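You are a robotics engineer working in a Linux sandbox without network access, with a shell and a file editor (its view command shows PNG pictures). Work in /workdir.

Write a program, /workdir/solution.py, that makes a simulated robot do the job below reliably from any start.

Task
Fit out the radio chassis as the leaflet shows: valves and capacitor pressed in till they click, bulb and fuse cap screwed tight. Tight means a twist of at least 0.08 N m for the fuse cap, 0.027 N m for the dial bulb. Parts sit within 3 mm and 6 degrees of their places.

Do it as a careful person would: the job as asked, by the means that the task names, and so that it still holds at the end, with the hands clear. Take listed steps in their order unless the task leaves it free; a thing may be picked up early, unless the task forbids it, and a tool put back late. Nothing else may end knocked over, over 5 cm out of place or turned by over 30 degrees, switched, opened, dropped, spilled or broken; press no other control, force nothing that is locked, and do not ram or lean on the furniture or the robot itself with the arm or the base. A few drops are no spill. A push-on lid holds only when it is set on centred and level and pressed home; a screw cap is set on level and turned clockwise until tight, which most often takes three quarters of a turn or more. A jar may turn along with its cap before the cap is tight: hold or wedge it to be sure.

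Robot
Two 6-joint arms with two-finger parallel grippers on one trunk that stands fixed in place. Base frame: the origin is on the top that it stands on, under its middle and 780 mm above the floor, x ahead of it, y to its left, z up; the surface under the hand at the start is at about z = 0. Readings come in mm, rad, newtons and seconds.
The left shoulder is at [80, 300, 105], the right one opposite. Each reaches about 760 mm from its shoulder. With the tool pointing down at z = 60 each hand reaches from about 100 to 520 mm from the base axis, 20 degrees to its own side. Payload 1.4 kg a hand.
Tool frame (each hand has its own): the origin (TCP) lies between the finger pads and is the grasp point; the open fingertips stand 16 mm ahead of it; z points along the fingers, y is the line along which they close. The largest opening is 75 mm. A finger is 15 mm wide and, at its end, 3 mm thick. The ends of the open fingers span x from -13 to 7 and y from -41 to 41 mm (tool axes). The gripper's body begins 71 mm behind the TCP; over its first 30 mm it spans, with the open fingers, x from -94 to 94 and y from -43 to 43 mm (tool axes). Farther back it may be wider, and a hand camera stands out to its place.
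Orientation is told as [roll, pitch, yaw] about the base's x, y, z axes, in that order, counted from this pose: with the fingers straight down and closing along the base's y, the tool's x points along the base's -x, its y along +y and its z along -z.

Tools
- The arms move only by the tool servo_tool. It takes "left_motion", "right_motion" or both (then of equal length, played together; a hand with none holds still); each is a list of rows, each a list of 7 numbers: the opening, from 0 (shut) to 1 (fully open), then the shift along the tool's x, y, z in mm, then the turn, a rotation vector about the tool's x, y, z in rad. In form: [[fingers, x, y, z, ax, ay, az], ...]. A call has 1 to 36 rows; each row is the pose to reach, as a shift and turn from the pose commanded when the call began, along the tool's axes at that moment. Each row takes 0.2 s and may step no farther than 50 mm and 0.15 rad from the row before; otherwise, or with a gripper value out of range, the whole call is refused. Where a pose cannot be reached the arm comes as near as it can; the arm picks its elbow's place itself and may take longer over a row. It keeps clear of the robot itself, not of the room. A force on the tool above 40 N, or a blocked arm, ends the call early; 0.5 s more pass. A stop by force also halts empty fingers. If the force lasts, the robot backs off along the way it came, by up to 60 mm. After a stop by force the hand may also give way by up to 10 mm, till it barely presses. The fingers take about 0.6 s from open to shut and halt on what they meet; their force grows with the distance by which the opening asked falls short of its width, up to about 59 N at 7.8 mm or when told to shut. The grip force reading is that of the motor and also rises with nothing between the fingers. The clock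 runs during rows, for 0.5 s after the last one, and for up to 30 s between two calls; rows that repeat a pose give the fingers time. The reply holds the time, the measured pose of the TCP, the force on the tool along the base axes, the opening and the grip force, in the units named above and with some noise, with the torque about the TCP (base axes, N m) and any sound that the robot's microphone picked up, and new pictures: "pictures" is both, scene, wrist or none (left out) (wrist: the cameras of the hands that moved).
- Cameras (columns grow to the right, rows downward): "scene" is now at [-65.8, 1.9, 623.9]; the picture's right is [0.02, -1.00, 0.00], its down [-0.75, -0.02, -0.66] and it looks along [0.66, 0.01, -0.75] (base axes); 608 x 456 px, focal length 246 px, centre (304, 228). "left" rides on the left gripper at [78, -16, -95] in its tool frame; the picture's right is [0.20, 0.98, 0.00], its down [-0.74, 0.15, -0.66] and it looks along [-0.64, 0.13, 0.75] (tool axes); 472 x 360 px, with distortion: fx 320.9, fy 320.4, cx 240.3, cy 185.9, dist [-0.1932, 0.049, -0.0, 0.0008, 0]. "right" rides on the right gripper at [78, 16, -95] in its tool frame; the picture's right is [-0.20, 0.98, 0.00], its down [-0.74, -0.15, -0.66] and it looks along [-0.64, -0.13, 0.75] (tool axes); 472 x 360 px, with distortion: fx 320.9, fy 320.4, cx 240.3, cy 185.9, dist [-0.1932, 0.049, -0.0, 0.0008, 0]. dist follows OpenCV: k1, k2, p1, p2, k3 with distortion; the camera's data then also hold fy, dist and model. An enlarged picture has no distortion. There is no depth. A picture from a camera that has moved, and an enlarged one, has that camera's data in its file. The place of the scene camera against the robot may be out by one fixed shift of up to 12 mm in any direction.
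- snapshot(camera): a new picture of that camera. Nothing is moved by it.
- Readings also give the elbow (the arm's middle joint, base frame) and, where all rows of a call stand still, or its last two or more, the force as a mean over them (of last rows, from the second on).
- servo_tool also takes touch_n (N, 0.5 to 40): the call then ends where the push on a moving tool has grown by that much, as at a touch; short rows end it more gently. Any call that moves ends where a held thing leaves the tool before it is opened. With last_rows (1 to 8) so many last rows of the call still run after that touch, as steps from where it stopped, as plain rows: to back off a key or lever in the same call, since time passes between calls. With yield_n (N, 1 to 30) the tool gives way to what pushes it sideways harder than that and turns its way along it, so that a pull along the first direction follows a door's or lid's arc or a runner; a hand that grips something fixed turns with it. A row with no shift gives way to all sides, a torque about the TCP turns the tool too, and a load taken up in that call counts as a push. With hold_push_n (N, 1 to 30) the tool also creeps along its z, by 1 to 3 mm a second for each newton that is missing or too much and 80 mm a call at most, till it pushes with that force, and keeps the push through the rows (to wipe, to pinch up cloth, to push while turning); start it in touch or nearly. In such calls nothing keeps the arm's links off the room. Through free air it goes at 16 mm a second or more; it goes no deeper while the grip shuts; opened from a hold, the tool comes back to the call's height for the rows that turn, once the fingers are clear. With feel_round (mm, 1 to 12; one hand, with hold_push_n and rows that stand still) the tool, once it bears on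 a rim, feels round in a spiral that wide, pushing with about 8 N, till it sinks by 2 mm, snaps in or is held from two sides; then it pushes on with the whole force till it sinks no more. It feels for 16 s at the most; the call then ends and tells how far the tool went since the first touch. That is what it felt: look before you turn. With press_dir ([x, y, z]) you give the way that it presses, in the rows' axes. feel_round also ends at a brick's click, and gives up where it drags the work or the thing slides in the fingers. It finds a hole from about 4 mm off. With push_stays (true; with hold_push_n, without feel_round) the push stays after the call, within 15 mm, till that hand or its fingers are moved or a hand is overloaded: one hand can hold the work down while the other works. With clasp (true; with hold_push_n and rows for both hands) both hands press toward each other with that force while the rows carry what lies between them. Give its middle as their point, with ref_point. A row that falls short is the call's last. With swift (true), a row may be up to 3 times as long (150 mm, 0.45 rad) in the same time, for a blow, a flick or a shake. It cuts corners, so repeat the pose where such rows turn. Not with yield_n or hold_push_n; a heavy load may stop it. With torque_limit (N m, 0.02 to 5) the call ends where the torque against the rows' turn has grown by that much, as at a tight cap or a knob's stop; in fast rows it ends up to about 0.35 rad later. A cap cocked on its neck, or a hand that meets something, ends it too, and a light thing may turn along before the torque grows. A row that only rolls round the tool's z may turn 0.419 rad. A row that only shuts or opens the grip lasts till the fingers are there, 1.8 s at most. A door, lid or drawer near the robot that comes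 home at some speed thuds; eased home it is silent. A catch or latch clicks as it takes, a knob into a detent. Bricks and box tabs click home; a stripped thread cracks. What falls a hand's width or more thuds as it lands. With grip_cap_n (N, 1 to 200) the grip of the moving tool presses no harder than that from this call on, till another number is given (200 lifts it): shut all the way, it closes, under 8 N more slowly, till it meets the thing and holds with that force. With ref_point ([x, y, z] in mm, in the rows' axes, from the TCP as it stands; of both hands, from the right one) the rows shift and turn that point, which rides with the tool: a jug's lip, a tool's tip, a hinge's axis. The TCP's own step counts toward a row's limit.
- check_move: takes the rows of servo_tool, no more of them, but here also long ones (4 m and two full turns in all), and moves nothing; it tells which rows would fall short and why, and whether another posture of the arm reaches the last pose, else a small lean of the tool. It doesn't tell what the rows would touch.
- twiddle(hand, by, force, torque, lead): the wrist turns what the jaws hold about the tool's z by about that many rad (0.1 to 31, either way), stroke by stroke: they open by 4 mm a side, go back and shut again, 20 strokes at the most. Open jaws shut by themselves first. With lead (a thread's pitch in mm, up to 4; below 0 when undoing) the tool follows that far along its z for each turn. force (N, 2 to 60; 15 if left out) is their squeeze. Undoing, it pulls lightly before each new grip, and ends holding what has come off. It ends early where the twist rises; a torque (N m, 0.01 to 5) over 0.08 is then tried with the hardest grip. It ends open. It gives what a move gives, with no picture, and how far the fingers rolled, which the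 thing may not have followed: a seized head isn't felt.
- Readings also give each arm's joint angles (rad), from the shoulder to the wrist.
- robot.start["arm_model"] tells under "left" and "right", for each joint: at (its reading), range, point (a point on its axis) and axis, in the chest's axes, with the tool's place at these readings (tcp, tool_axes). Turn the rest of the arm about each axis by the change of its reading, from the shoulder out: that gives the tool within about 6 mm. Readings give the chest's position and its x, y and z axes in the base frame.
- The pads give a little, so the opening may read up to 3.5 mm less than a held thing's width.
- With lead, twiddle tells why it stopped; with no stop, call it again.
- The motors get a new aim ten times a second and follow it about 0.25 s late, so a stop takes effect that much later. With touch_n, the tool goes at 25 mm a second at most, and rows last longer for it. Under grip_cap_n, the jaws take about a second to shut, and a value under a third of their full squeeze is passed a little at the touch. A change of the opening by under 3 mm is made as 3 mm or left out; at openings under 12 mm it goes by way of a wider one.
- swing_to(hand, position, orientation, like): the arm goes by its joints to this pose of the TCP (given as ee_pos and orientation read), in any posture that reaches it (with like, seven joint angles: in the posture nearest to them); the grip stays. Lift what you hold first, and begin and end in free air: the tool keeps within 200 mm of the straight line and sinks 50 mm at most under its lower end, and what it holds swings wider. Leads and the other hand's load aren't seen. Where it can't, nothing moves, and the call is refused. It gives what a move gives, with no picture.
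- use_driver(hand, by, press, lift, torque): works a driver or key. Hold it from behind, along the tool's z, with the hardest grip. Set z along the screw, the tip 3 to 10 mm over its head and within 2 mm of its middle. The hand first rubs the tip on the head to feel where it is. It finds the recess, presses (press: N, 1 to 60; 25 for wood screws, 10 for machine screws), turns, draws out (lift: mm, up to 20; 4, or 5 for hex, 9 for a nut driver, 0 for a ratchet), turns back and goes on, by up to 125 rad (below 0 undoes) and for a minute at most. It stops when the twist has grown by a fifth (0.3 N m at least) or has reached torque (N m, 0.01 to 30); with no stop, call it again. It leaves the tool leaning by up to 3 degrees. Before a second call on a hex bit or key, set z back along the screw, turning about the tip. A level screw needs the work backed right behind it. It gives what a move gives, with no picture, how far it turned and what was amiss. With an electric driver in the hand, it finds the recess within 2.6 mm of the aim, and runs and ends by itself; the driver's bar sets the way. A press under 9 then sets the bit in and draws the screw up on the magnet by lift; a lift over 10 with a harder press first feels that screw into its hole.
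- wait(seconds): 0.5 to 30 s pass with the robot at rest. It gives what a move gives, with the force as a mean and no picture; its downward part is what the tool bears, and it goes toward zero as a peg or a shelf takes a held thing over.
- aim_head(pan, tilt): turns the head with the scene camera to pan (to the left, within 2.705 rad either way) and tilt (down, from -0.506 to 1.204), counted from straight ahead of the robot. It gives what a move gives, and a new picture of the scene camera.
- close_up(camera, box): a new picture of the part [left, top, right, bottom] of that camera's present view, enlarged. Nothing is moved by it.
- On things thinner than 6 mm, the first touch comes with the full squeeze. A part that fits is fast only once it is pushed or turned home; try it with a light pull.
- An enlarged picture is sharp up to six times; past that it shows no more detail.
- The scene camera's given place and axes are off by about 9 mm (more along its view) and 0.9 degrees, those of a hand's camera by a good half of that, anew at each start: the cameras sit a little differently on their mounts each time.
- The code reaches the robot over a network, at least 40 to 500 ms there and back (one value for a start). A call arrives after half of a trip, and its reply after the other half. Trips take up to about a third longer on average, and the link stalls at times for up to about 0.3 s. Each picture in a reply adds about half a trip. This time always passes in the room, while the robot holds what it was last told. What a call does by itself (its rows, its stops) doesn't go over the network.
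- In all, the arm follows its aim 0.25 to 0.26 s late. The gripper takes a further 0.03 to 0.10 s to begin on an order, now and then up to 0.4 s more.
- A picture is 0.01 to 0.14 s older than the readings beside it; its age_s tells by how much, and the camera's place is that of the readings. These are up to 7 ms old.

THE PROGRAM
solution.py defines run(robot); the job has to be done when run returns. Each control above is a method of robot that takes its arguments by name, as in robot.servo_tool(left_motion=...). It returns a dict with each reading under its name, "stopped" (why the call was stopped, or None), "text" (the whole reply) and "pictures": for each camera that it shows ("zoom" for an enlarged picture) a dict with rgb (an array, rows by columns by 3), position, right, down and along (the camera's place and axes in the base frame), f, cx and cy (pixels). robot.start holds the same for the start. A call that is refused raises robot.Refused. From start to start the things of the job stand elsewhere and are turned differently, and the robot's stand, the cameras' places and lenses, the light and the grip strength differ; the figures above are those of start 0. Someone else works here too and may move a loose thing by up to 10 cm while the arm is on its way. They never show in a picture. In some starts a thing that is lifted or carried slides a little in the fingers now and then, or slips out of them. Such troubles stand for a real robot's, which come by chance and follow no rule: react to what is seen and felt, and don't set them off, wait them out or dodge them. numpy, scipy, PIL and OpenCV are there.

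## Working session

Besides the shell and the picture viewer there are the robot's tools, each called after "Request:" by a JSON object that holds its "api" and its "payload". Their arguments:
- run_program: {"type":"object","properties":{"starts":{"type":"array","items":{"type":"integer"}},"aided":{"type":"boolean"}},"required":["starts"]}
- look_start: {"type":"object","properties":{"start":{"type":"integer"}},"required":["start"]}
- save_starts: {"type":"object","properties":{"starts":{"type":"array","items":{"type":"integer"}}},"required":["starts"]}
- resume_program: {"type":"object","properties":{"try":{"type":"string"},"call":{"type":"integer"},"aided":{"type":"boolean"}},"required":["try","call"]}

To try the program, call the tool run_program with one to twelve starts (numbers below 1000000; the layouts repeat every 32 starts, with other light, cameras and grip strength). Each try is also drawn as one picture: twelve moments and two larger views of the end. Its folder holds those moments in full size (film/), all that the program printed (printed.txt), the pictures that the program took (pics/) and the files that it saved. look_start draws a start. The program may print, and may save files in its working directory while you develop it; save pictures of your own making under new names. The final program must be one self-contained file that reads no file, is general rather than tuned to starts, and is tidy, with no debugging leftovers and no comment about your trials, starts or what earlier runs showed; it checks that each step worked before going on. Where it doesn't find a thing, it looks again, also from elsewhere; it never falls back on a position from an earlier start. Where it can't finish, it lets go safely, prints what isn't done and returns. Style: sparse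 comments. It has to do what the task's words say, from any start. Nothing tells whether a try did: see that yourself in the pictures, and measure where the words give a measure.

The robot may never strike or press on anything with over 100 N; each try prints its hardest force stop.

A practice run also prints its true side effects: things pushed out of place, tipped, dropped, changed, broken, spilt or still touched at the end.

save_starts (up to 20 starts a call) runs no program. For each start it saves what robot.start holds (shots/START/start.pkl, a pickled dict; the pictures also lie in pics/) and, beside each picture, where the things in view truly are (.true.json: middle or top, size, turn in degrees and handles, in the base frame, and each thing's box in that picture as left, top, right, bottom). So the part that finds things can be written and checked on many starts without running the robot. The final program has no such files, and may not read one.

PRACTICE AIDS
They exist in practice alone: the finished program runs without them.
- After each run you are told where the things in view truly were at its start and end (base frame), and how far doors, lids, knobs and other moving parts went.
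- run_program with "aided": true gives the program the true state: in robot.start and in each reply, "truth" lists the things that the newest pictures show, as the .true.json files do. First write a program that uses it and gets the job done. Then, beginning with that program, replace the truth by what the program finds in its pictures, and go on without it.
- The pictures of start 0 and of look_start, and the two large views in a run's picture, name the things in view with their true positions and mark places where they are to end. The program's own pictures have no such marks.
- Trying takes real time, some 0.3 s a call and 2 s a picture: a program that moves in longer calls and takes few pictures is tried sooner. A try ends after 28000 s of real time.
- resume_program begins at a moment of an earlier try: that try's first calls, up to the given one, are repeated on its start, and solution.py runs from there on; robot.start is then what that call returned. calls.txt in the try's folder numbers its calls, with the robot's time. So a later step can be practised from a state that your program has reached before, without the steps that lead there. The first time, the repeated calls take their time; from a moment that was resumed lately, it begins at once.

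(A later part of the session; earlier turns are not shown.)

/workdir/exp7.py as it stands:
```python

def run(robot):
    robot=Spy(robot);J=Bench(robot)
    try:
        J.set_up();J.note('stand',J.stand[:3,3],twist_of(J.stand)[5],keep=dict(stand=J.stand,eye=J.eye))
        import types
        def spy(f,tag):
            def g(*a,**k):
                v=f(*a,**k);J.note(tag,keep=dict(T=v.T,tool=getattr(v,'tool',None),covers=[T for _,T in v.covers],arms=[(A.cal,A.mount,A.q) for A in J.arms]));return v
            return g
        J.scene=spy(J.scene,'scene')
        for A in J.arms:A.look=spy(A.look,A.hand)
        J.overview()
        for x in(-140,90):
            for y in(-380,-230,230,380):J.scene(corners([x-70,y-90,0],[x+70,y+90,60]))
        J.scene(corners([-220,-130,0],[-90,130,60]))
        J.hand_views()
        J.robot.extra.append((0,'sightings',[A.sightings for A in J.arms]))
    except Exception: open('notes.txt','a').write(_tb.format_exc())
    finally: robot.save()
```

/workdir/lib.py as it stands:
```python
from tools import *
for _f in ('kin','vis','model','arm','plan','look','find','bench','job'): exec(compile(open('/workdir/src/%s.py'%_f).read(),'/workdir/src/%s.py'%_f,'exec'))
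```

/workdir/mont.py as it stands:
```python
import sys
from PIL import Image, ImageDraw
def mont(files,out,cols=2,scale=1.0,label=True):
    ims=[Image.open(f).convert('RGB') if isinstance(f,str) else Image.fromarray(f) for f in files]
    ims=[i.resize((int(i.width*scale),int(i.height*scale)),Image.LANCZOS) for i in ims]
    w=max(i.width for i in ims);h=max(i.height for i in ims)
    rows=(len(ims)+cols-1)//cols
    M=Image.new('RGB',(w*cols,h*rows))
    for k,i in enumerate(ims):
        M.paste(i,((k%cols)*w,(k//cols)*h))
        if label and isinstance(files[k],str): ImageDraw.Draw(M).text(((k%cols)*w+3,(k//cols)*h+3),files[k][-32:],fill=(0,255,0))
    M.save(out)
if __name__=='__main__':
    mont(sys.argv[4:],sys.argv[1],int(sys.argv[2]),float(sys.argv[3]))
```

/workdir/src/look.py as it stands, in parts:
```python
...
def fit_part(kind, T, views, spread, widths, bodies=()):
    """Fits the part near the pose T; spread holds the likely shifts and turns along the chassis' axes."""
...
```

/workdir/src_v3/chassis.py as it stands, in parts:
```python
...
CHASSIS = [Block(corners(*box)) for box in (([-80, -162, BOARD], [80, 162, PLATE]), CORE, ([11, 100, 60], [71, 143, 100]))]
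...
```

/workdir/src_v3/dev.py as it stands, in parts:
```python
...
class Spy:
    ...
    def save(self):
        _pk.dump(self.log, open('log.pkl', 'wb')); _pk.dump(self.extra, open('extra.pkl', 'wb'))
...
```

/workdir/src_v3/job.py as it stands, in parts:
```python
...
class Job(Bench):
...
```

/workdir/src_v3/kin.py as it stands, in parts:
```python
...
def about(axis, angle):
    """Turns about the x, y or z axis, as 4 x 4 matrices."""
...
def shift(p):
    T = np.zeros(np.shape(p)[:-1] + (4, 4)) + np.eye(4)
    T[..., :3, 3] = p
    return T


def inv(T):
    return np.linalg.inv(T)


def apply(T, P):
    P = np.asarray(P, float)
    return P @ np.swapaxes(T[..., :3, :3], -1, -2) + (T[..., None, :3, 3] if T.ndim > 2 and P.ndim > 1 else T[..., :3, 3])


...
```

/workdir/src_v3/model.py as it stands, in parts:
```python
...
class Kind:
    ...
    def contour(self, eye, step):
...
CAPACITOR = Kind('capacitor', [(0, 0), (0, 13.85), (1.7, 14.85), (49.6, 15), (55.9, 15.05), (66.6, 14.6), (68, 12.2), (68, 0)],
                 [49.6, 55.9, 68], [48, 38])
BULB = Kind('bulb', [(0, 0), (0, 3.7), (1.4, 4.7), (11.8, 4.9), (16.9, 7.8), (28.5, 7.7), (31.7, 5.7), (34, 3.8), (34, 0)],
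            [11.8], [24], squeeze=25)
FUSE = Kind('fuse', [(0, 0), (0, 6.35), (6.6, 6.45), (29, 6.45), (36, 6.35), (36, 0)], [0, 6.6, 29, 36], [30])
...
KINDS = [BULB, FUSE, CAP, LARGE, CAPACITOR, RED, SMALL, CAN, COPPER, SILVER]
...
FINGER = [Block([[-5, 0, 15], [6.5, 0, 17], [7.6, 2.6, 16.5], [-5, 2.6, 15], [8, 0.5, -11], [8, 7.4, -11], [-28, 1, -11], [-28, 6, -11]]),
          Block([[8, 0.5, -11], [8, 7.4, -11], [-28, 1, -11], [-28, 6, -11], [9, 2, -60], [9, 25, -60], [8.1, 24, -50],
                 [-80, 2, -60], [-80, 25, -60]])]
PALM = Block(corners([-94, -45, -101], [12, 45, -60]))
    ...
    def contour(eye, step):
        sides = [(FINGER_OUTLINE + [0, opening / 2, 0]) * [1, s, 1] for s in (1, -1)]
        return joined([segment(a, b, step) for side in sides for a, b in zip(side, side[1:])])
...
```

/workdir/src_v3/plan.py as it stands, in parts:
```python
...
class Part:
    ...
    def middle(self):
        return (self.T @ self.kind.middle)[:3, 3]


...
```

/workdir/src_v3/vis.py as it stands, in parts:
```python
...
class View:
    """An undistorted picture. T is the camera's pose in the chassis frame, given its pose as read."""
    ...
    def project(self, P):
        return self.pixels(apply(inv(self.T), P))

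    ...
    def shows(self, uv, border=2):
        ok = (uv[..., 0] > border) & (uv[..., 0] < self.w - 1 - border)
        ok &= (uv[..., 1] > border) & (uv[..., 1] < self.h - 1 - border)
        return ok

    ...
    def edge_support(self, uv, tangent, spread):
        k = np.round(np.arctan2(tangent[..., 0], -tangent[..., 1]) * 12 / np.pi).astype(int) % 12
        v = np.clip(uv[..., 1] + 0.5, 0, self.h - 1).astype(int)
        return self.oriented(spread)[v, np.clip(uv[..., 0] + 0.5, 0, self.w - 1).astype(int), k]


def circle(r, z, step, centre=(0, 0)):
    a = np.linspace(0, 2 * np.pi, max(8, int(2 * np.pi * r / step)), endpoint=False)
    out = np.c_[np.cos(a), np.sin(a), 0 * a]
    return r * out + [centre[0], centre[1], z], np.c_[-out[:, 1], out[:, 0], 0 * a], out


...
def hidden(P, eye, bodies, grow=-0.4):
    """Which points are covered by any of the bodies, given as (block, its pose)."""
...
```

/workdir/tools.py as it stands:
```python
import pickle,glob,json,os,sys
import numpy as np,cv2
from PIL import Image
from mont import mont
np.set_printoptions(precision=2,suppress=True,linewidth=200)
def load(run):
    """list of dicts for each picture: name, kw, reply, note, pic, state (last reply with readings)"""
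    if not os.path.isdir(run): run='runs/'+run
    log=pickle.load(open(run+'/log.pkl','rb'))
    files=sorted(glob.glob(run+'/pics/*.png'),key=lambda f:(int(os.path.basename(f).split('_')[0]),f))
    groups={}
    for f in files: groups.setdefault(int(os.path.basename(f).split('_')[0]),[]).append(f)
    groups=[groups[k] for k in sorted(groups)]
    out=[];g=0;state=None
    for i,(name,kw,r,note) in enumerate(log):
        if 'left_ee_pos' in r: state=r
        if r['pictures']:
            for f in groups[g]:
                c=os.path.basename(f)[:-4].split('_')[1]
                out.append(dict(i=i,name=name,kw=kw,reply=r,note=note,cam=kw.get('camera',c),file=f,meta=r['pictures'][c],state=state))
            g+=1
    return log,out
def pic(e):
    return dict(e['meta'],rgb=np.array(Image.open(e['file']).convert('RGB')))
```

Request:
{"api": "run_program", "payload": {"starts": [32,33,34,35,36,37,38,39], "aided": true}}

```text
start 32: the program ran to its end; ended at 151 s after 93 calls; force stops 0; side effects: none; picture: runs/010_start32/film.png
truly, at the start (base frame, mm): radio chassis middle [384.0, 20.0, 59.0], turned -90.0 degrees; screening can middle [390.0, 235.0, 44.0], turned -90.0 degrees; screening can middle [236.0, 249.0, 16.0], turned -88.0 degrees; screening can middle [359.0, -183.0, 44.0], turned -180.0 degrees; copper coil middle [283.0, -234.0, 37.0], turned -113.0 degrees; fuse cartridge middle [276.0, -110.0, 27.0], turned -15.0 degrees; small valve middle [259.0, 99.0, 11.0], turned 172.0 degrees; small valve middle [469.0, 380.0, 20.0], turned -137.0 degrees; small valve middle [496.0, 314.0, 20.0], turned 17.0 degrees; large valve middle [465.0, 235.0, 55.0], turned -90.0 degrees; red valve middle [465.0, -195.0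, 49.0], turned -90.0 degrees; blue capacitor middle [397.0, -426.0, 15.0], turned 45.0 degrees; fuse cap middle [375.0, -305.0, 24.0], turned 109.0 degrees; dial bulb middle [416.0, -210.0, 17.0], turned 121.0 degrees; rechargeable battery middle [300.0, -440.0, 25.0], turned -71.0 degrees; number wheel middle [505.0, -470.0, 52.0], turned to 0.0 degrees (shut 0.0, open 270.0)
truly, at the end (base frame, mm): radio chassis middle [384.0, 20.0, 59.0], turned -90.0 degrees; screening can middle [390.0, 235.0, 44.0], turned -90.0 degrees; screening can middle [236.0, 249.0, 16.0], turned -88.0 degrees; screening can middle [359.0, -183.0, 44.0], turned -180.0 degrees; silver coil middle [228.0, 437.0, 13.0], turned -37.0 degrees; copper coil middle [283.0, -234.0, 37.0], turned -113.0 degrees; fuse cartridge middle [276.0, -110.0, 27.0], turned -15.0 degrees; small valve middle [259.0, 99.0, 11.0], turned 172.0 degrees; small valve middle [469.0, 380.0, 20.0], turned -137.0 degrees; small valve middle [496.0, 314.0, 20.0], turned 17.0 degrees; large valve middle [465.0, 235.0, 55.0], turned -90.0 degrees; red valve middle [465.0, -195.0, 49.0], turned -90.0 degrees; blue capacitor middle [397.0, -426.0, 15.0], turned 45.0 degrees; fuse cap middle [375.0, -305.0, 24.0], turned 109.0 degrees; dial bulb middle [416.0, -210.0, 17.0], turned 121.0 degrees; rechargeable battery middle [300.0, -440.0, 25.0], turned -71.0 degrees
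truly, parts that move: number wheel turns from 0 (shut) to 270 (open) degrees: 0 at the start, 0 to 0 on the way, 0 at the end; coin counter switch slides from 0 (shut) to 25 (open) mm: 0 at the start, 0 to 0 on the way, 0 at the end

start 33: the program ran to its end; ended at 151 s after 92 calls; force stops 0; side effects: none; picture: runs/010_start33/film.png
truly, at the start (base frame, mm): radio chassis middle [384.0, -80.0, 59.0], turned -90.0 degrees; screening can middle [390.0, 135.0, 44.0], turned -90.0 degrees; screening can middle [366.0, 245.0, 44.0], turned -157.0 degrees; screening can middle [375.0, -279.0, 44.0], turned -108.0 degrees; silver coil middle [458.0, 245.0, 37.0], turned -120.0 degrees; copper coil middle [405.0, -413.0, 37.0], turned 5.0 degrees; fuse cartridge middle [255.0, -236.0, 6.0], turned -90.0 degrees; small valve middle [307.0, 116.0, 20.0], turned -6.0 degrees; small valve middle [291.0, 241.0, 20.0], turned 86.0 degrees; small valve middle [377.0, 328.0, 11.0], turned 16.0 degrees; large valve middle [465.0, 135.0, 55.0], turned -90.0 degrees; red valve middle [465.0, -295.0, 49.0], turned -90.0 degrees; blue capacitor middle [478.0, -443.0, 24.0], turned 167.0 degrees; fuse cap middle [347.0, -426.0, 24.0], turned -86.0 degrees; dial bulb middle [451.0, -387.0, 17.0], turned 72.0 degrees; radio board middle [390.0, -80.0, 9.0], turned -90.0 degrees
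truly, at the end (base frame, mm): radio chassis middle [384.0, -80.0, 59.0], turned -90.0 degrees; screening can middle [390.0, 135.0, 44.0], turned -90.0 degrees; screening can middle [366.0, 245.0, 44.0], turned -157.0 degrees; screening can middle [375.0, -279.0, 44.0], turned -108.0 degrees; silver coil middle [458.0, 245.0, 37.0], turned -120.0 degrees; copper coil middle [405.0, -413.0, 37.0], turned 5.0 degrees; fuse cartridge middle [255.0, -236.0, 6.0], turned -90.0 degrees; small valve middle [307.0, 116.0, 20.0], turned -6.0 degrees; small valve middle [291.0, 241.0, 20.0], turned 86.0 degrees; small valve middle [377.0, 328.0, 11.0], turned 16.0 degrees; large valve middle [465.0, 135.0, 55.0], turned -90.0 degrees; red valve middle [465.0, -295.0, 49.0], turned -90.0 degrees; blue capacitor middle [478.0, -443.0, 24.0], turned 167.0 degrees; fuse cap middle [347.0, -426.0, 24.0], turned -86.0 degrees; dial bulb middle [451.0, -387.0, 17.0], turned 72.0 degrees; rechargeable battery middle [300.0, -540.0, 25.0], turned -71.0 degrees
truly, parts that move: number wheel turns from 0 (shut) to 270 (open) degrees: 0 at the start, 0 to 0 on the way, 0 at the end; coin counter switch slides from 0 (shut) to 25 (open) mm: 0 at the start, 0 to 0 on the way, 0 at the end

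start 34: the program ran to its end; ended at 174 s after 90 calls; force stops 0; side effects: none; picture: runs/010_start34/film.png
truly, at the start (base frame, mm): radio chassis middle [384.0, -80.0, 59.0], turned -90.0 degrees; screening can middle [390.0, 135.0, 44.0], turned -90.0 degrees; screening can middle [455.0, 330.0, 17.0], turned -1.0 degrees; screening can middle [362.0, -298.0, 44.0], turned -42.0 degrees; silver coil middle [402.0, 236.0, 37.0], turned -13.0 degrees; copper coil middle [528.0, -440.0, 28.0], turned 177.0 degrees; fuse cartridge middle [315.0, -295.0, 27.0], turned -90.0 degrees; small valve middle [220.0, 62.0, 11.0], turned -20.0 degrees; small valve middle [327.0, 328.0, 11.0], turned -172.0 degrees; small valve middle [368.0, 332.0, 11.0], turned 76.0 degrees; large valve middle [465.0, 135.0, 55.0], turned -90.0 degrees; red valve middle [452.0, -291.0, 25.0], turned -39.0 degrees; blue capacitor middle [477.0, -430.0, 24.0], turned 148.0 degrees; fuse cap middle [351.0, -453.0, 24.0], turned 106.0 degrees; radio board middle [390.0, -80.0, 9.0], turned -90.0 degrees; rechargeable battery middle [300.0, -540.0, 25.0], turned -71.0 degrees
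truly, at the end (base frame, mm): radio chassis middle [384.0, -80.0, 59.0], turned -90.0 degrees; screening can middle [390.0, 135.0, 44.0], turned -90.0 degrees; screening can middle [455.0, 330.0, 17.0], turned -1.0 degrees; screening can middle [362.0, -298.0, 44.0], turned -42.0 degrees; silver coil middle [402.0, 236.0, 37.0], turned -13.0 degrees; copper coil middle [528.0, -440.0, 28.0], turned 177.0 degrees; fuse cartridge middle [315.0, -295.0, 27.0], turned -90.0 degrees; small valve middle [220.0, 62.0, 11.0], turned -20.0 degrees; small valve middle [327.0, 328.0, 11.0], turned -172.0 degrees; small valve middle [368.0, 332.0, 11.0], turned 76.0 degrees; large valve middle [465.0, 135.0, 55.0], turned -90.0 degrees; red valve middle [452.0, -291.0, 25.0], turned -39.0 degrees; blue capacitor middle [477.0, -430.0, 24.0], turned 148.0 degrees; fuse cap middle [351.0, -453.0, 24.0], turned 106.0 degrees; dial bulb middle [220.0, -408.0, 8.0], turned -175.0 degrees; battery middle [240.0, -540.0, 25.0], turned -48.0 degrees
truly, parts that move: number wheel turns from 0 (shut) to 270 (open) degrees: 0 at the start, 0 to 0 on the way, 0 at the end; coin counter switch slides from 0 (shut) to 25 (open) mm: 0 at the start, 0 to 0 on the way, 0 at the end

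start 35: the program ran to its end; ended at 156 s after 91 calls; force stops 0; side effects: none; picture: runs/010_start35/film.png
truly, at the start (base frame, mm): radio chassis middle [384.0, 20.0, 59.0], turned -90.0 degrees; screening can middle [390.0, 235.0, 44.0], turned -90.0 degrees; screening can middle [368.0, -199.0, 44.0], turned 169.0 degrees; silver coil middle [405.0, 357.0, 37.0], turned 137.0 degrees; copper coil middle [422.0, -288.0, 37.0], turned -19.0 degrees; fuse cartridge middle [276.0, -166.0, 27.0], turned -63.0 degrees; small valve middle [254.0, 193.0, 16.0], turned -139.0 degrees; small valve middle [574.0, 262.0, 11.0], turned -28.0 degrees; small valve middle [448.0, 319.0, 20.0], turned 10.0 degrees; large valve middle [465.0, 235.0, 55.0], turned -90.0 degrees; red valve middle [451.0, -177.0, 24.0], turned 100.0 degrees; blue capacitor middle [425.0, -344.0, 24.0], turned -149.0 degrees; fuse cap middle [352.0, -309.0, 24.0], turned -168.0 degrees; dial bulb middle [504.0, -310.0, 17.0], turned 61.0 degrees; rechargeable battery middle [300.0, -440.0, 25.0], turned -71.0 degrees; number wheel middle [505.0, -470.0, 52.0], turned to 0.0 degrees (shut 0.0, open 270.0)
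truly, at the end (base frame, mm): radio chassis middle [384.0, 20.0, 59.0], turned -90.0 degrees; screening can middle [390.0, 235.0, 44.0], turned -90.0 degrees; screening can middle [219.0, 412.0, 35.0], turned -3.0 degrees; screening can middle [368.0, -199.0, 44.0], turned 169.0 degrees; silver coil middle [405.0, 357.0, 37.0], turned 137.0 degrees; copper coil middle [422.0, -288.0, 37.0], turned -19.0 degrees; fuse cartridge middle [276.0, -166.0, 27.0], turned -63.0 degrees; small valve middle [254.0, 193.0, 16.0], turned -139.0 degrees; small valve middle [574.0, 262.0, 11.0], turned -28.0 degrees; small valve middle [448.0, 319.0, 20.0], turned 10.0 degrees; large valve middle [465.0, 235.0, 55.0], turned -90.0 degrees; red valve middle [451.0, -177.0, 24.0], turned 100.0 degrees; blue capacitor middle [425.0, -344.0, 24.0], turned -149.0 degrees; fuse cap middle [352.0, -309.0, 24.0], turned -168.0 degrees; dial bulb middle [504.0, -310.0, 17.0], turned 61.0 degrees; rechargeable battery middle [300.0, -440.0, 25.0], turned -71.0 degrees
truly, parts that move: number wheel turns from 0 (shut) to 270 (open) degrees: 0 at the start, 0 to 0 on the way, 0 at the end; coin counter switch slides from 0 (shut) to 25 (open) mm: 0 at the start, 0 to 0 on the way, 0 at the end

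start 36: the program ran to its end; ended at 144 s after 94 calls; force stops 0; side effects: none; picture: runs/010_start36/film.png
truly, at the start (base frame, mm): radio chassis middle [384.0, -80.0, 59.0], turned -90.0 degrees; screening can middle [390.0, 135.0, 44.0], turned -90.0 degrees; screening can middle [426.0, 291.0, 44.0], turned -146.0 degrees; screening can middle [360.0, -290.0, 44.0], turned 10.0 degrees; silver coil middle [372.0, 324.0, 28.0], turned 115.0 degrees; copper coil middle [218.0, -377.0, 28.0], turned -49.0 degrees; fuse cartridge middle [297.0, -289.0, 27.0], turned 116.0 degrees; small valve middle [253.0, 115.0, 15.0], turned -172.0 degrees; small valve middle [257.0, 252.0, 16.0], turned 142.0 degrees; small valve middle [281.0, 344.0, 11.0], turned -180.0 degrees; large valve middle [463.0, 115.0, 28.0], turned -77.0 degrees; red valve middle [465.0, -295.0, 49.0], turned -90.0 degrees; blue capacitor middle [475.0, -376.0, 24.0], turned 134.0 degrees; radio board middle [390.0, -80.0, 9.0], turned -90.0 degrees; rechargeable battery middle [300.0, -540.0, 25.0], turned -71.0 degrees; radio leaflet middle [605.0, -80.0, 133.0], turned -90.0 degrees
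truly, at the end (base frame, mm): radio chassis middle [384.0, -80.0, 59.0], turned -90.0 degrees; screening can middle [390.0, 135.0, 44.0], turned -90.0 degrees; screening can middle [426.0, 291.0, 44.0], turned -146.0 degrees; screening can middle [360.0, -290.0, 44.0], turned 10.0 degrees; silver coil middle [372.0, 324.0, 28.0], turned 115.0 degrees; copper coil middle [218.0, -377.0, 28.0], turned -49.0 degrees; fuse cartridge middle [297.0, -289.0, 27.0], turned 116.0 degrees; small valve middle [253.0, 115.0, 15.0], turned -172.0 degrees; small valve middle [257.0, 252.0, 16.0], turned 142.0 degrees; small valve middle [281.0, 344.0, 11.0], turned -180.0 degrees; large valve middle [463.0, 115.0, 28.0], turned -77.0 degrees; red valve middle [465.0, -295.0, 49.0], turned -90.0 degrees; blue capacitor middle [475.0, -376.0, 24.0], turned 134.0 degrees; fuse cap middle [294.0, -487.0, 15.0], turned 19.0 degrees; dial bulb middle [267.0, -443.0, 11.0], turned 162.0 degrees; rechargeable battery middle [300.0, -540.0, 25.0], turned -71.0 degrees
truly, parts that move: number wheel turns from 0 (shut) to 270 (open) degrees: 0 at the start, 0 to 0 on the way, 0 at the end; coin counter switch slides from 0 (shut) to 25 (open) mm: 0 at the start, 0 to 0 on the way, 0 at the end

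start 37: the program ran to its end; ended at 169 s after 95 calls; force stops 0; side effects: none; picture: runs/010_start37/film.png
truly, at the start (base frame, mm): radio chassis middle [384.0, 20.0, 59.0], turned -90.0 degrees; screening can middle [390.0, 235.0, 44.0], turned -90.0 degrees; screening can middle [393.0, 428.0, 35.0], turned -179.0 degrees; screening can middle [390.0, -195.0, 44.0], turned -90.0 degrees; silver coil middle [220.0, 364.0, 28.0], turned 94.0 degrees; copper coil middle [427.0, -266.0, 37.0], turned -159.0 degrees; fuse cartridge middle [257.0, -165.0, 6.0], turned -89.0 degrees; small valve middle [229.0, 61.0, 11.0], turned -159.0 degrees; small valve middle [444.0, 351.0, 20.0], turned 103.0 degrees; small valve middle [278.0, 267.0, 20.0], turned 1.0 degrees; large valve middle [465.0, 235.0, 55.0], turned -90.0 degrees; red valve middle [465.0, -195.0, 49.0], turned -90.0 degrees; blue capacitor middle [339.0, -215.0, 24.0], turned 116.0 degrees; fuse cap middle [295.0, -326.0, 24.0], turned 35.0 degrees; dial bulb middle [529.0, -241.0, 8.0], turned -99.0 degrees; rechargeable battery middle [300.0, -440.0, 25.0], turned -71.0 degrees
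truly, at the end (base frame, mm): radio chassis middle [384.0, 20.0, 59.0], turned -90.0 degrees; screening can middle [390.0, 235.0, 44.0], turned -90.0 degrees; screening can middle [393.0, 428.0, 35.0], turned -179.0 degrees; screening can middle [390.0, -195.0, 44.0], turned -90.0 degrees; silver coil middle [220.0, 364.0, 28.0], turned 94.0 degrees; copper coil middle [427.0, -266.0, 37.0], turned -159.0 degrees; fuse cartridge middle [257.0, -165.0, 6.0], turned -89.0 degrees; small valve middle [229.0, 61.0, 11.0], turned -159.0 degrees; small valve middle [444.0, 351.0, 20.0], turned 103.0 degrees; small valve middle [278.0, 267.0, 20.0], turned 1.0 degrees; large valve middle [465.0, 235.0, 55.0], turned -90.0 degrees; red valve middle [465.0, -195.0, 49.0], turned -90.0 degrees; blue capacitor middle [339.0, -215.0, 24.0], turned 116.0 degrees; fuse cap middle [295.0, -326.0, 24.0], turned 35.0 degrees; dial bulb middle [529.0, -241.0, 8.0], turned -99.0 degrees; battery middle [240.0, -440.0, 25.0], turned -48.0 degrees
truly, parts that move: number wheel turns from 0 (shut) to 270 (open) degrees: 0 at the start, 0 to 0 on the way, 0 at the end; coin counter switch slides from 0 (shut) to 25 (open) mm: 0 at the start, 0 to 0 on the way, 0 at the end

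start 38: the program ran to its end; ended at 187 s after 96 calls; force stops 0; side effects: none; picture: runs/010_start38/film.png
truly, at the start (base frame, mm): radio chassis middle [384.0, 20.0, 59.0], turned -90.0 degrees; screening can middle [390.0, 235.0, 44.0], turned -90.0 degrees; screening can middle [439.0, 392.0, 44.0], turned 41.0 degrees; screening can middle [390.0, -195.0, 44.0], turned -90.0 degrees; silver coil middle [390.0, 441.0, 13.0], turned -20.0 degrees; copper coil middle [486.0, -282.0, 37.0], turned 143.0 degrees; fuse cartridge middle [315.0, -195.0, 27.0], turned -90.0 degrees; small valve middle [258.0, 174.0, 16.0], turned 142.0 degrees; small valve middle [352.0, 432.0, 11.0], turned -158.0 degrees; small valve middle [228.0, 388.0, 11.0], turned 65.0 degrees; large valve middle [465.0, 235.0, 55.0], turned -90.0 degrees; red valve middle [447.0, -178.0, 24.0], turned 105.0 degrees; blue capacitor middle [490.0, -230.0, 24.0], turned 104.0 degrees; fuse cap middle [356.0, -350.0, 24.0], turned 42.0 degrees; dial bulb middle [468.0, -346.0, 17.0], turned 111.0 degrees; rechargeable battery middle [300.0, -440.0, 25.0], turned -71.0 degrees
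truly, at the end (base frame, mm): radio chassis middle [384.0, 20.0, 59.0], turned -90.0 degrees; screening can middle [390.0, 235.0, 44.0], turned -90.0 degrees; screening can middle [439.0, 392.0, 44.0], turned 41.0 degrees; screening can middle [390.0, -195.0, 44.0], turned -90.0 degrees; silver coil middle [390.0, 441.0, 13.0], turned -20.0 degrees; copper coil middle [486.0, -282.0, 37.0], turned 143.0 degrees; fuse cartridge middle [315.0, -195.0, 27.0], turned -90.0 degrees; small valve middle [258.0, 174.0, 16.0], turned 142.0 degrees; small valve middle [352.0, 432.0, 11.0], turned -158.0 degrees; small valve middle [228.0, 388.0, 11.0], turned 65.0 degrees; large valve middle [465.0, 235.0, 55.0], turned -90.0 degrees; red valve middle [447.0, -178.0, 24.0], turned 105.0 degrees; blue capacitor middle [490.0, -230.0, 24.0], turned 104.0 degrees; fuse cap middle [356.0, -350.0, 24.0], turned 42.0 degrees; dial bulb middle [468.0, -346.0, 17.0], turned 111.0 degrees; rechargeable battery middle [300.0, -440.0, 25.0], turned -71.0 degrees
truly, parts that move: number wheel turns from 0 (shut) to 270 (open) degrees: 0 at the start, 0 to 0 on the way, 0 at the end; coin counter switch slides from 0 (shut) to 25 (open) mm: 0 at the start, 0 to 0 on the way, 0 at the end

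start 39: the program ran to its end; ended at 150 s after 94 calls; force stops 0; side effects: none; picture: runs/010_start39/film.png
truly, at the start (base frame, mm): radio chassis middle [384.0, 20.0, 59.0], turned -90.0 degrees; screening can middle [374.0, 237.0, 44.0], turned 145.0 degrees; screening can middle [350.0, -195.0, 44.0], turned 105.0 degrees; silver coil middle [548.0, 345.0, 13.0], turned -134.0 degrees; copper coil middle [462.0, -386.0, 28.0], turned 78.0 degrees; fuse cartridge middle [292.0, -178.0, 27.0], turned -6.0 degrees; small valve middle [246.0, 136.0, 11.0], turned -159.0 degrees; small valve middle [327.0, 420.0, 11.0], turned 72.0 degrees; small valve middle [487.0, 452.0, 11.0], turned 72.0 degrees; large valve middle [465.0, 235.0, 55.0], turned -90.0 degrees; red valve middle [412.0, -194.0, 24.0], turned 160.0 degrees; blue capacitor middle [499.0, -303.0, 24.0], turned 108.0 degrees; fuse cap middle [353.0, -325.0, 24.0], turned 3.0 degrees; dial bulb middle [262.0, -382.0, 8.0], turned -113.0 degrees; rechargeable battery middle [300.0, -440.0, 25.0], turned -71.0 degrees; number wheel middle [505.0, -470.0, 52.0], turned to 0.0 degrees (shut 0.0, open 270.0)
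truly, at the end (base frame, mm): radio chassis middle [384.0, 20.0, 59.0], turned -90.0 degrees; screening can middle [374.0, 237.0, 44.0], turned 145.0 degrees; screening can middle [196.0, 397.0, 35.0], turned 109.0 degrees; screening can middle [350.0, -195.0, 44.0], turned 105.0 degrees; silver coil middle [548.0, 345.0, 13.0], turned -134.0 degrees; copper coil middle [462.0, -386.0, 28.0], turned 78.0 degrees; fuse cartridge middle [292.0, -178.0, 27.0], turned -6.0 degrees; small valve middle [246.0, 136.0, 11.0], turned -159.0 degrees; small valve middle [327.0, 420.0, 11.0], turned 72.0 degrees; small valve middle [487.0, 452.0, 11.0], turned 72.0 degrees; large valve middle [465.0, 235.0, 55.0], turned -90.0 degrees; red valve middle [412.0, -194.0, 24.0], turned 160.0 degrees; blue capacitor middle [499.0, -303.0, 24.0], turned 108.0 degrees; fuse cap middle [353.0, -325.0, 24.0], turned 3.0 degrees; dial bulb middle [262.0, -382.0, 8.0], turned -113.0 degrees; rechargeable battery middle [300.0, -440.0, 25.0], turned -71.0 degrees
truly, parts that move: number wheel turns from 0 (shut) to 270 (open) degrees: 0 at the start, 0 to 0 on the way, 0 at the end; coin counter switch slides from 0 (shut) to 25 (open) mm: 0 at the start, 0 to 0 on the way, 0 at the end
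```

```bash
cd /workdir; grep -l Traceback runs/010*/notes.txt; for s in 32 33 34 35 36 37 38 39; do grep -E 'stand' runs/010_start$s/notes.txt; grep sight runs/010_start$s/notes.txt | awk '{printf "%s ",$4}'; echo; done; python3 mont.py tmp/b.png 4 0.8 $(ls runs/010_start34/pics/*_zoom.png | tail -16)
```

```text
42 stand [-386.08  -21.49    0.  ] -0.02
0.74 0.77 0.79 0.71 0.71 0.72 0.79 0.83 0.81 0.79 0.78 0.8 0.75 0.8 0.83 0.83 
42 stand [-381.33   82.27    0.  ] -0.02
0.77 0.81 0.79 0.76 0.73 0.8 0.86 0.81 0.76 0.77 0.78 0.71 0.76 0.8 0.79 0.82 
40 stand [-402.83   72.8     0.  ] 0.0
0.81 0.78 0.76 0.74 0.81 0.85 0.83 0.64 0.63 0.65 0.59 0.62 0.67 0.65 0.71 
40 stand [-391.12  -20.05    0.  ] 0.01
0.82 0.83 0.83 0.78 0.77 0.83 0.85 0.82 0.8 0.8 0.81 0.76 0.81 0.84 0.84 
44 stand [-378.34   76.11    0.  ] -0.0
0.72 0.74 0.72 0.67 0.69 0.74 0.79 0.76 0.73 0.75 0.77 0.69 0.73 0.7 0.79 0.78 0.81 
46 stand [-401.52  -17.1     0.  ] 0.01
0.67 0.66 0.68 0.64 0.61 0.65 0.68 0.7 0.7 0.73 0.75 0.74 0.69 0.73 0.7 0.77 0.77 0.79 
46 stand [-385.66  -16.37    0.  ] 0.01
0.69 0.68 0.71 0.63 0.63 0.64 0.7 0.74 0.73 0.65 0.68 0.67 0.62 0.67 0.64 0.68 0.7 0.72 
44 stand [-389.89  -14.73    0.  ] -0.02
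0.66 0.62 0.65 0.58 0.58 0.66 0.68 0.68 0.73 0.75 0.74 0.7 0.72 0.7 0.76 0.78 0.79 
```

View /workdir/tmp/b.png

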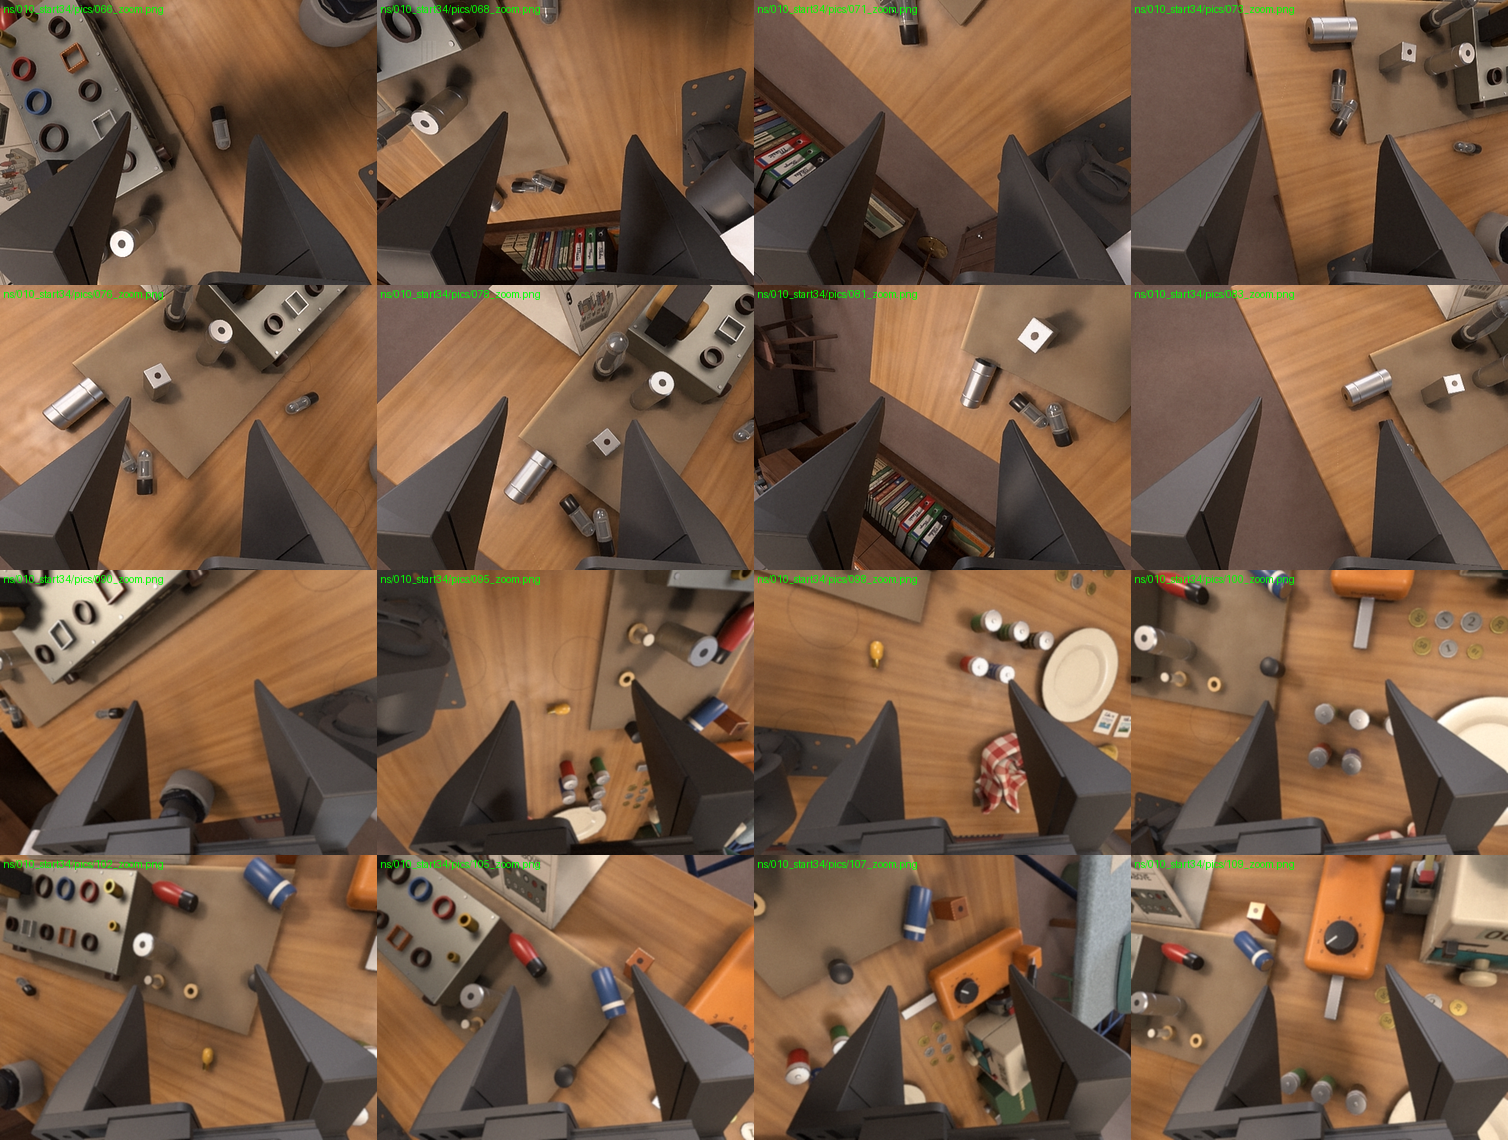

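```bash
cd /workdir
cat > data.py <<'E'
from lib import *
NAMES={'dial bulb':BULB,'fuse cartridge':FUSE,'blue capacitor':CAPACITOR,**{k.name:k for k in KINDS}}
def survey(run):
    log,pics=load(run);extra=pickle.load(open('runs/%s/extra.pkl'%run,'rb'));by={e['i']:e for e in pics}
    views=[]
    for n,tag,k in extra:
        if tag in('scene','left','right'):
            v=View(pic(by[n]));v.T=k['T'];v.tag=tag;v.n=n
            bl=[FINGER[0],FINGER[0],FINGER[1],FINGER[1],PALM]*2;v.covers=list(zip(bl,k['covers']));v.camera=tag;views.append(v)
    cy=[o['centre'][1] for o in log[0][2]['truth'] if o['name']=='radio chassis'][0];th={}
    for l in log:
        for o in l[2].get('truth') or []:
            if o['name'] in NAMES:th[o['name'],tuple(o['centre'])]=o
    truth=[(NAMES[o['name']],np.array(o['centre'])-[390.3,cy,0],o['tilt'],o['yaw']) for o in th.values()]
    return views[:2],views[2:11],views[11:],truth
def img(v):return np.clip(v.rgb,0,255).astype(np.uint8).copy()
def draw(im,v,kind,T,col=(0,255,0)):
    P,_=kind.contour(apply(inv(T),v.T[:3,3]),2)
    for u in v.project(apply(T,P)):cv2.circle(im,tuple(np.round(u).astype(int).tolist()),0,col,-1)
def crop(v,c,half,size=120,im=None):
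    u=v.project(c);s=v.f/np.linalg.norm(c-v.T[:3,3])*half
    M=np.array([[size/2/s,0,size/2-u[0]*size/2/s],[0,size/2/s,size/2-u[1]*size/2/s]])
    return cv2.warpAffine(img(v) if im is None else im,M,(size,size),flags=cv2.INTER_LINEAR)
def sees(v,c,border=15):
    return v.shows(v.project(c),border) and apply(inv(v.T),c)[2]>50 and not hidden(c[None],v.T[:3,3],list(v.covers)+[(b,np.eye(4)) for b in CHASSIS],2)[0]
E
cat > t_gt.py <<'E'
from data import *
def score(kind,T,views,spread=3):
    s=[]
    for v in views:
        P,tt=kind.contour(apply(inv(T),v.T[:3,3]),3);uv=v.project(apply(T,P));s.append(v.edge_support(uv,v.project(apply(T,P+.1*tt))-uv,spread).mean())
    return np.mean(s)
for run in sys.argv[1:]:
    ov,hi,hand,truth=survey(run);gt=[];ims=[];errs=[]
    for kind,c,tilt,yaw in truth:
        vs=[v for v in ov+hand if sees(v,c) and np.linalg.norm(c-v.T[:3,3])<(480 if v.tag!='scene' else 2000)];h=[v for v in hi if sees(v,c,60)][:1]
        if tilt<20:Ts=[shift(c)@about(2,a)@inv(kind.middle) for a in (np.arange(0,1.57,.15) if kind.square else [0])]
        else:Ts=[shift(c)@about(2,a)@about(1,np.radians(tilt))@inv(kind.middle) for a in np.arange(0,6.28,.13)]
        T=max(Ts,key=lambda T:score(kind,T,vs));Ts=[T]
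        if tilt>=20 and abs(tilt-90)<3:Ts.append(T@kind.middle@about(1,np.pi)@inv(kind.middle))
        fs=[fit_part(kind,T,vs+h,np.r_[1,1,1,[.01 if tilt<20 else .1]*2,.2],[3,2,1,.6]) for T in Ts];f=max(fs,key=lambda f:f.score)
        gt.append((kind.name,f.T));e=[]
        for v in vs:
            g=fit_part(kind,f.T,[v],np.r_[3,3,.01,[.001]*3],[3,2,1]);e.append(g.x[:2])
        errs+=[np.hypot(*x) for x in e]
        print(kind.name,len(vs),[round(f.score,2) for f in fs],f.x[:3]) if len(vs)<3 else 0
        for v in (h+vs)[:2]:
            im=img(v);draw(im,v,kind,f.T);ims.append(crop(v,c,50,150,im))
    print(run,len(truth),'view errors',np.percentile(errs,[50,90,100]))
    pickle.dump(gt,open('runs/%s/gt.pkl'%run,'wb'));mont(ims,'tmp/gt_%s.png'%run,10,1)
E
./py t_gt.py 010_start3{2,3,4,5} & ./py t_gt.py 010_start3{6,7,8,9}; wait
```

```text
010_start36 14 view errors [1.25 2.98 5.36]
010_start37 14 view errors [1.32 2.2  4.55]
010_start38 14 view errors [1.32 2.68 4.71]
010_start39 14 view errors [1.54 2.61 5.92]
010_start32 14 view errors [1.39 3.63 5.78]
010_start33 14 view errors [1.16 3.4  4.57]
010_start34 14 view errors [0.96 2.66 5.32]
small valve 2 [np.float64(0.48), np.float64(0.43)] [-0.67  0.82 -0.61]
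010_start35 14 view errors [1.56 3.21 5.05]
```

```bash
cd /workdir && python3 -c "
from PIL import Image
ims=[Image.open('tmp/gt_010_start%d.png'%s) for s in (32,34,35)]
W=max(i.width for i in ims);o=Image.new('RGB',(W,sum(i.height for i in ims)));y=0
for i in ims:o.paste(i,(0,y));y+=i.height
o.save('tmp/a.png')"
```

```text
(no output)
```

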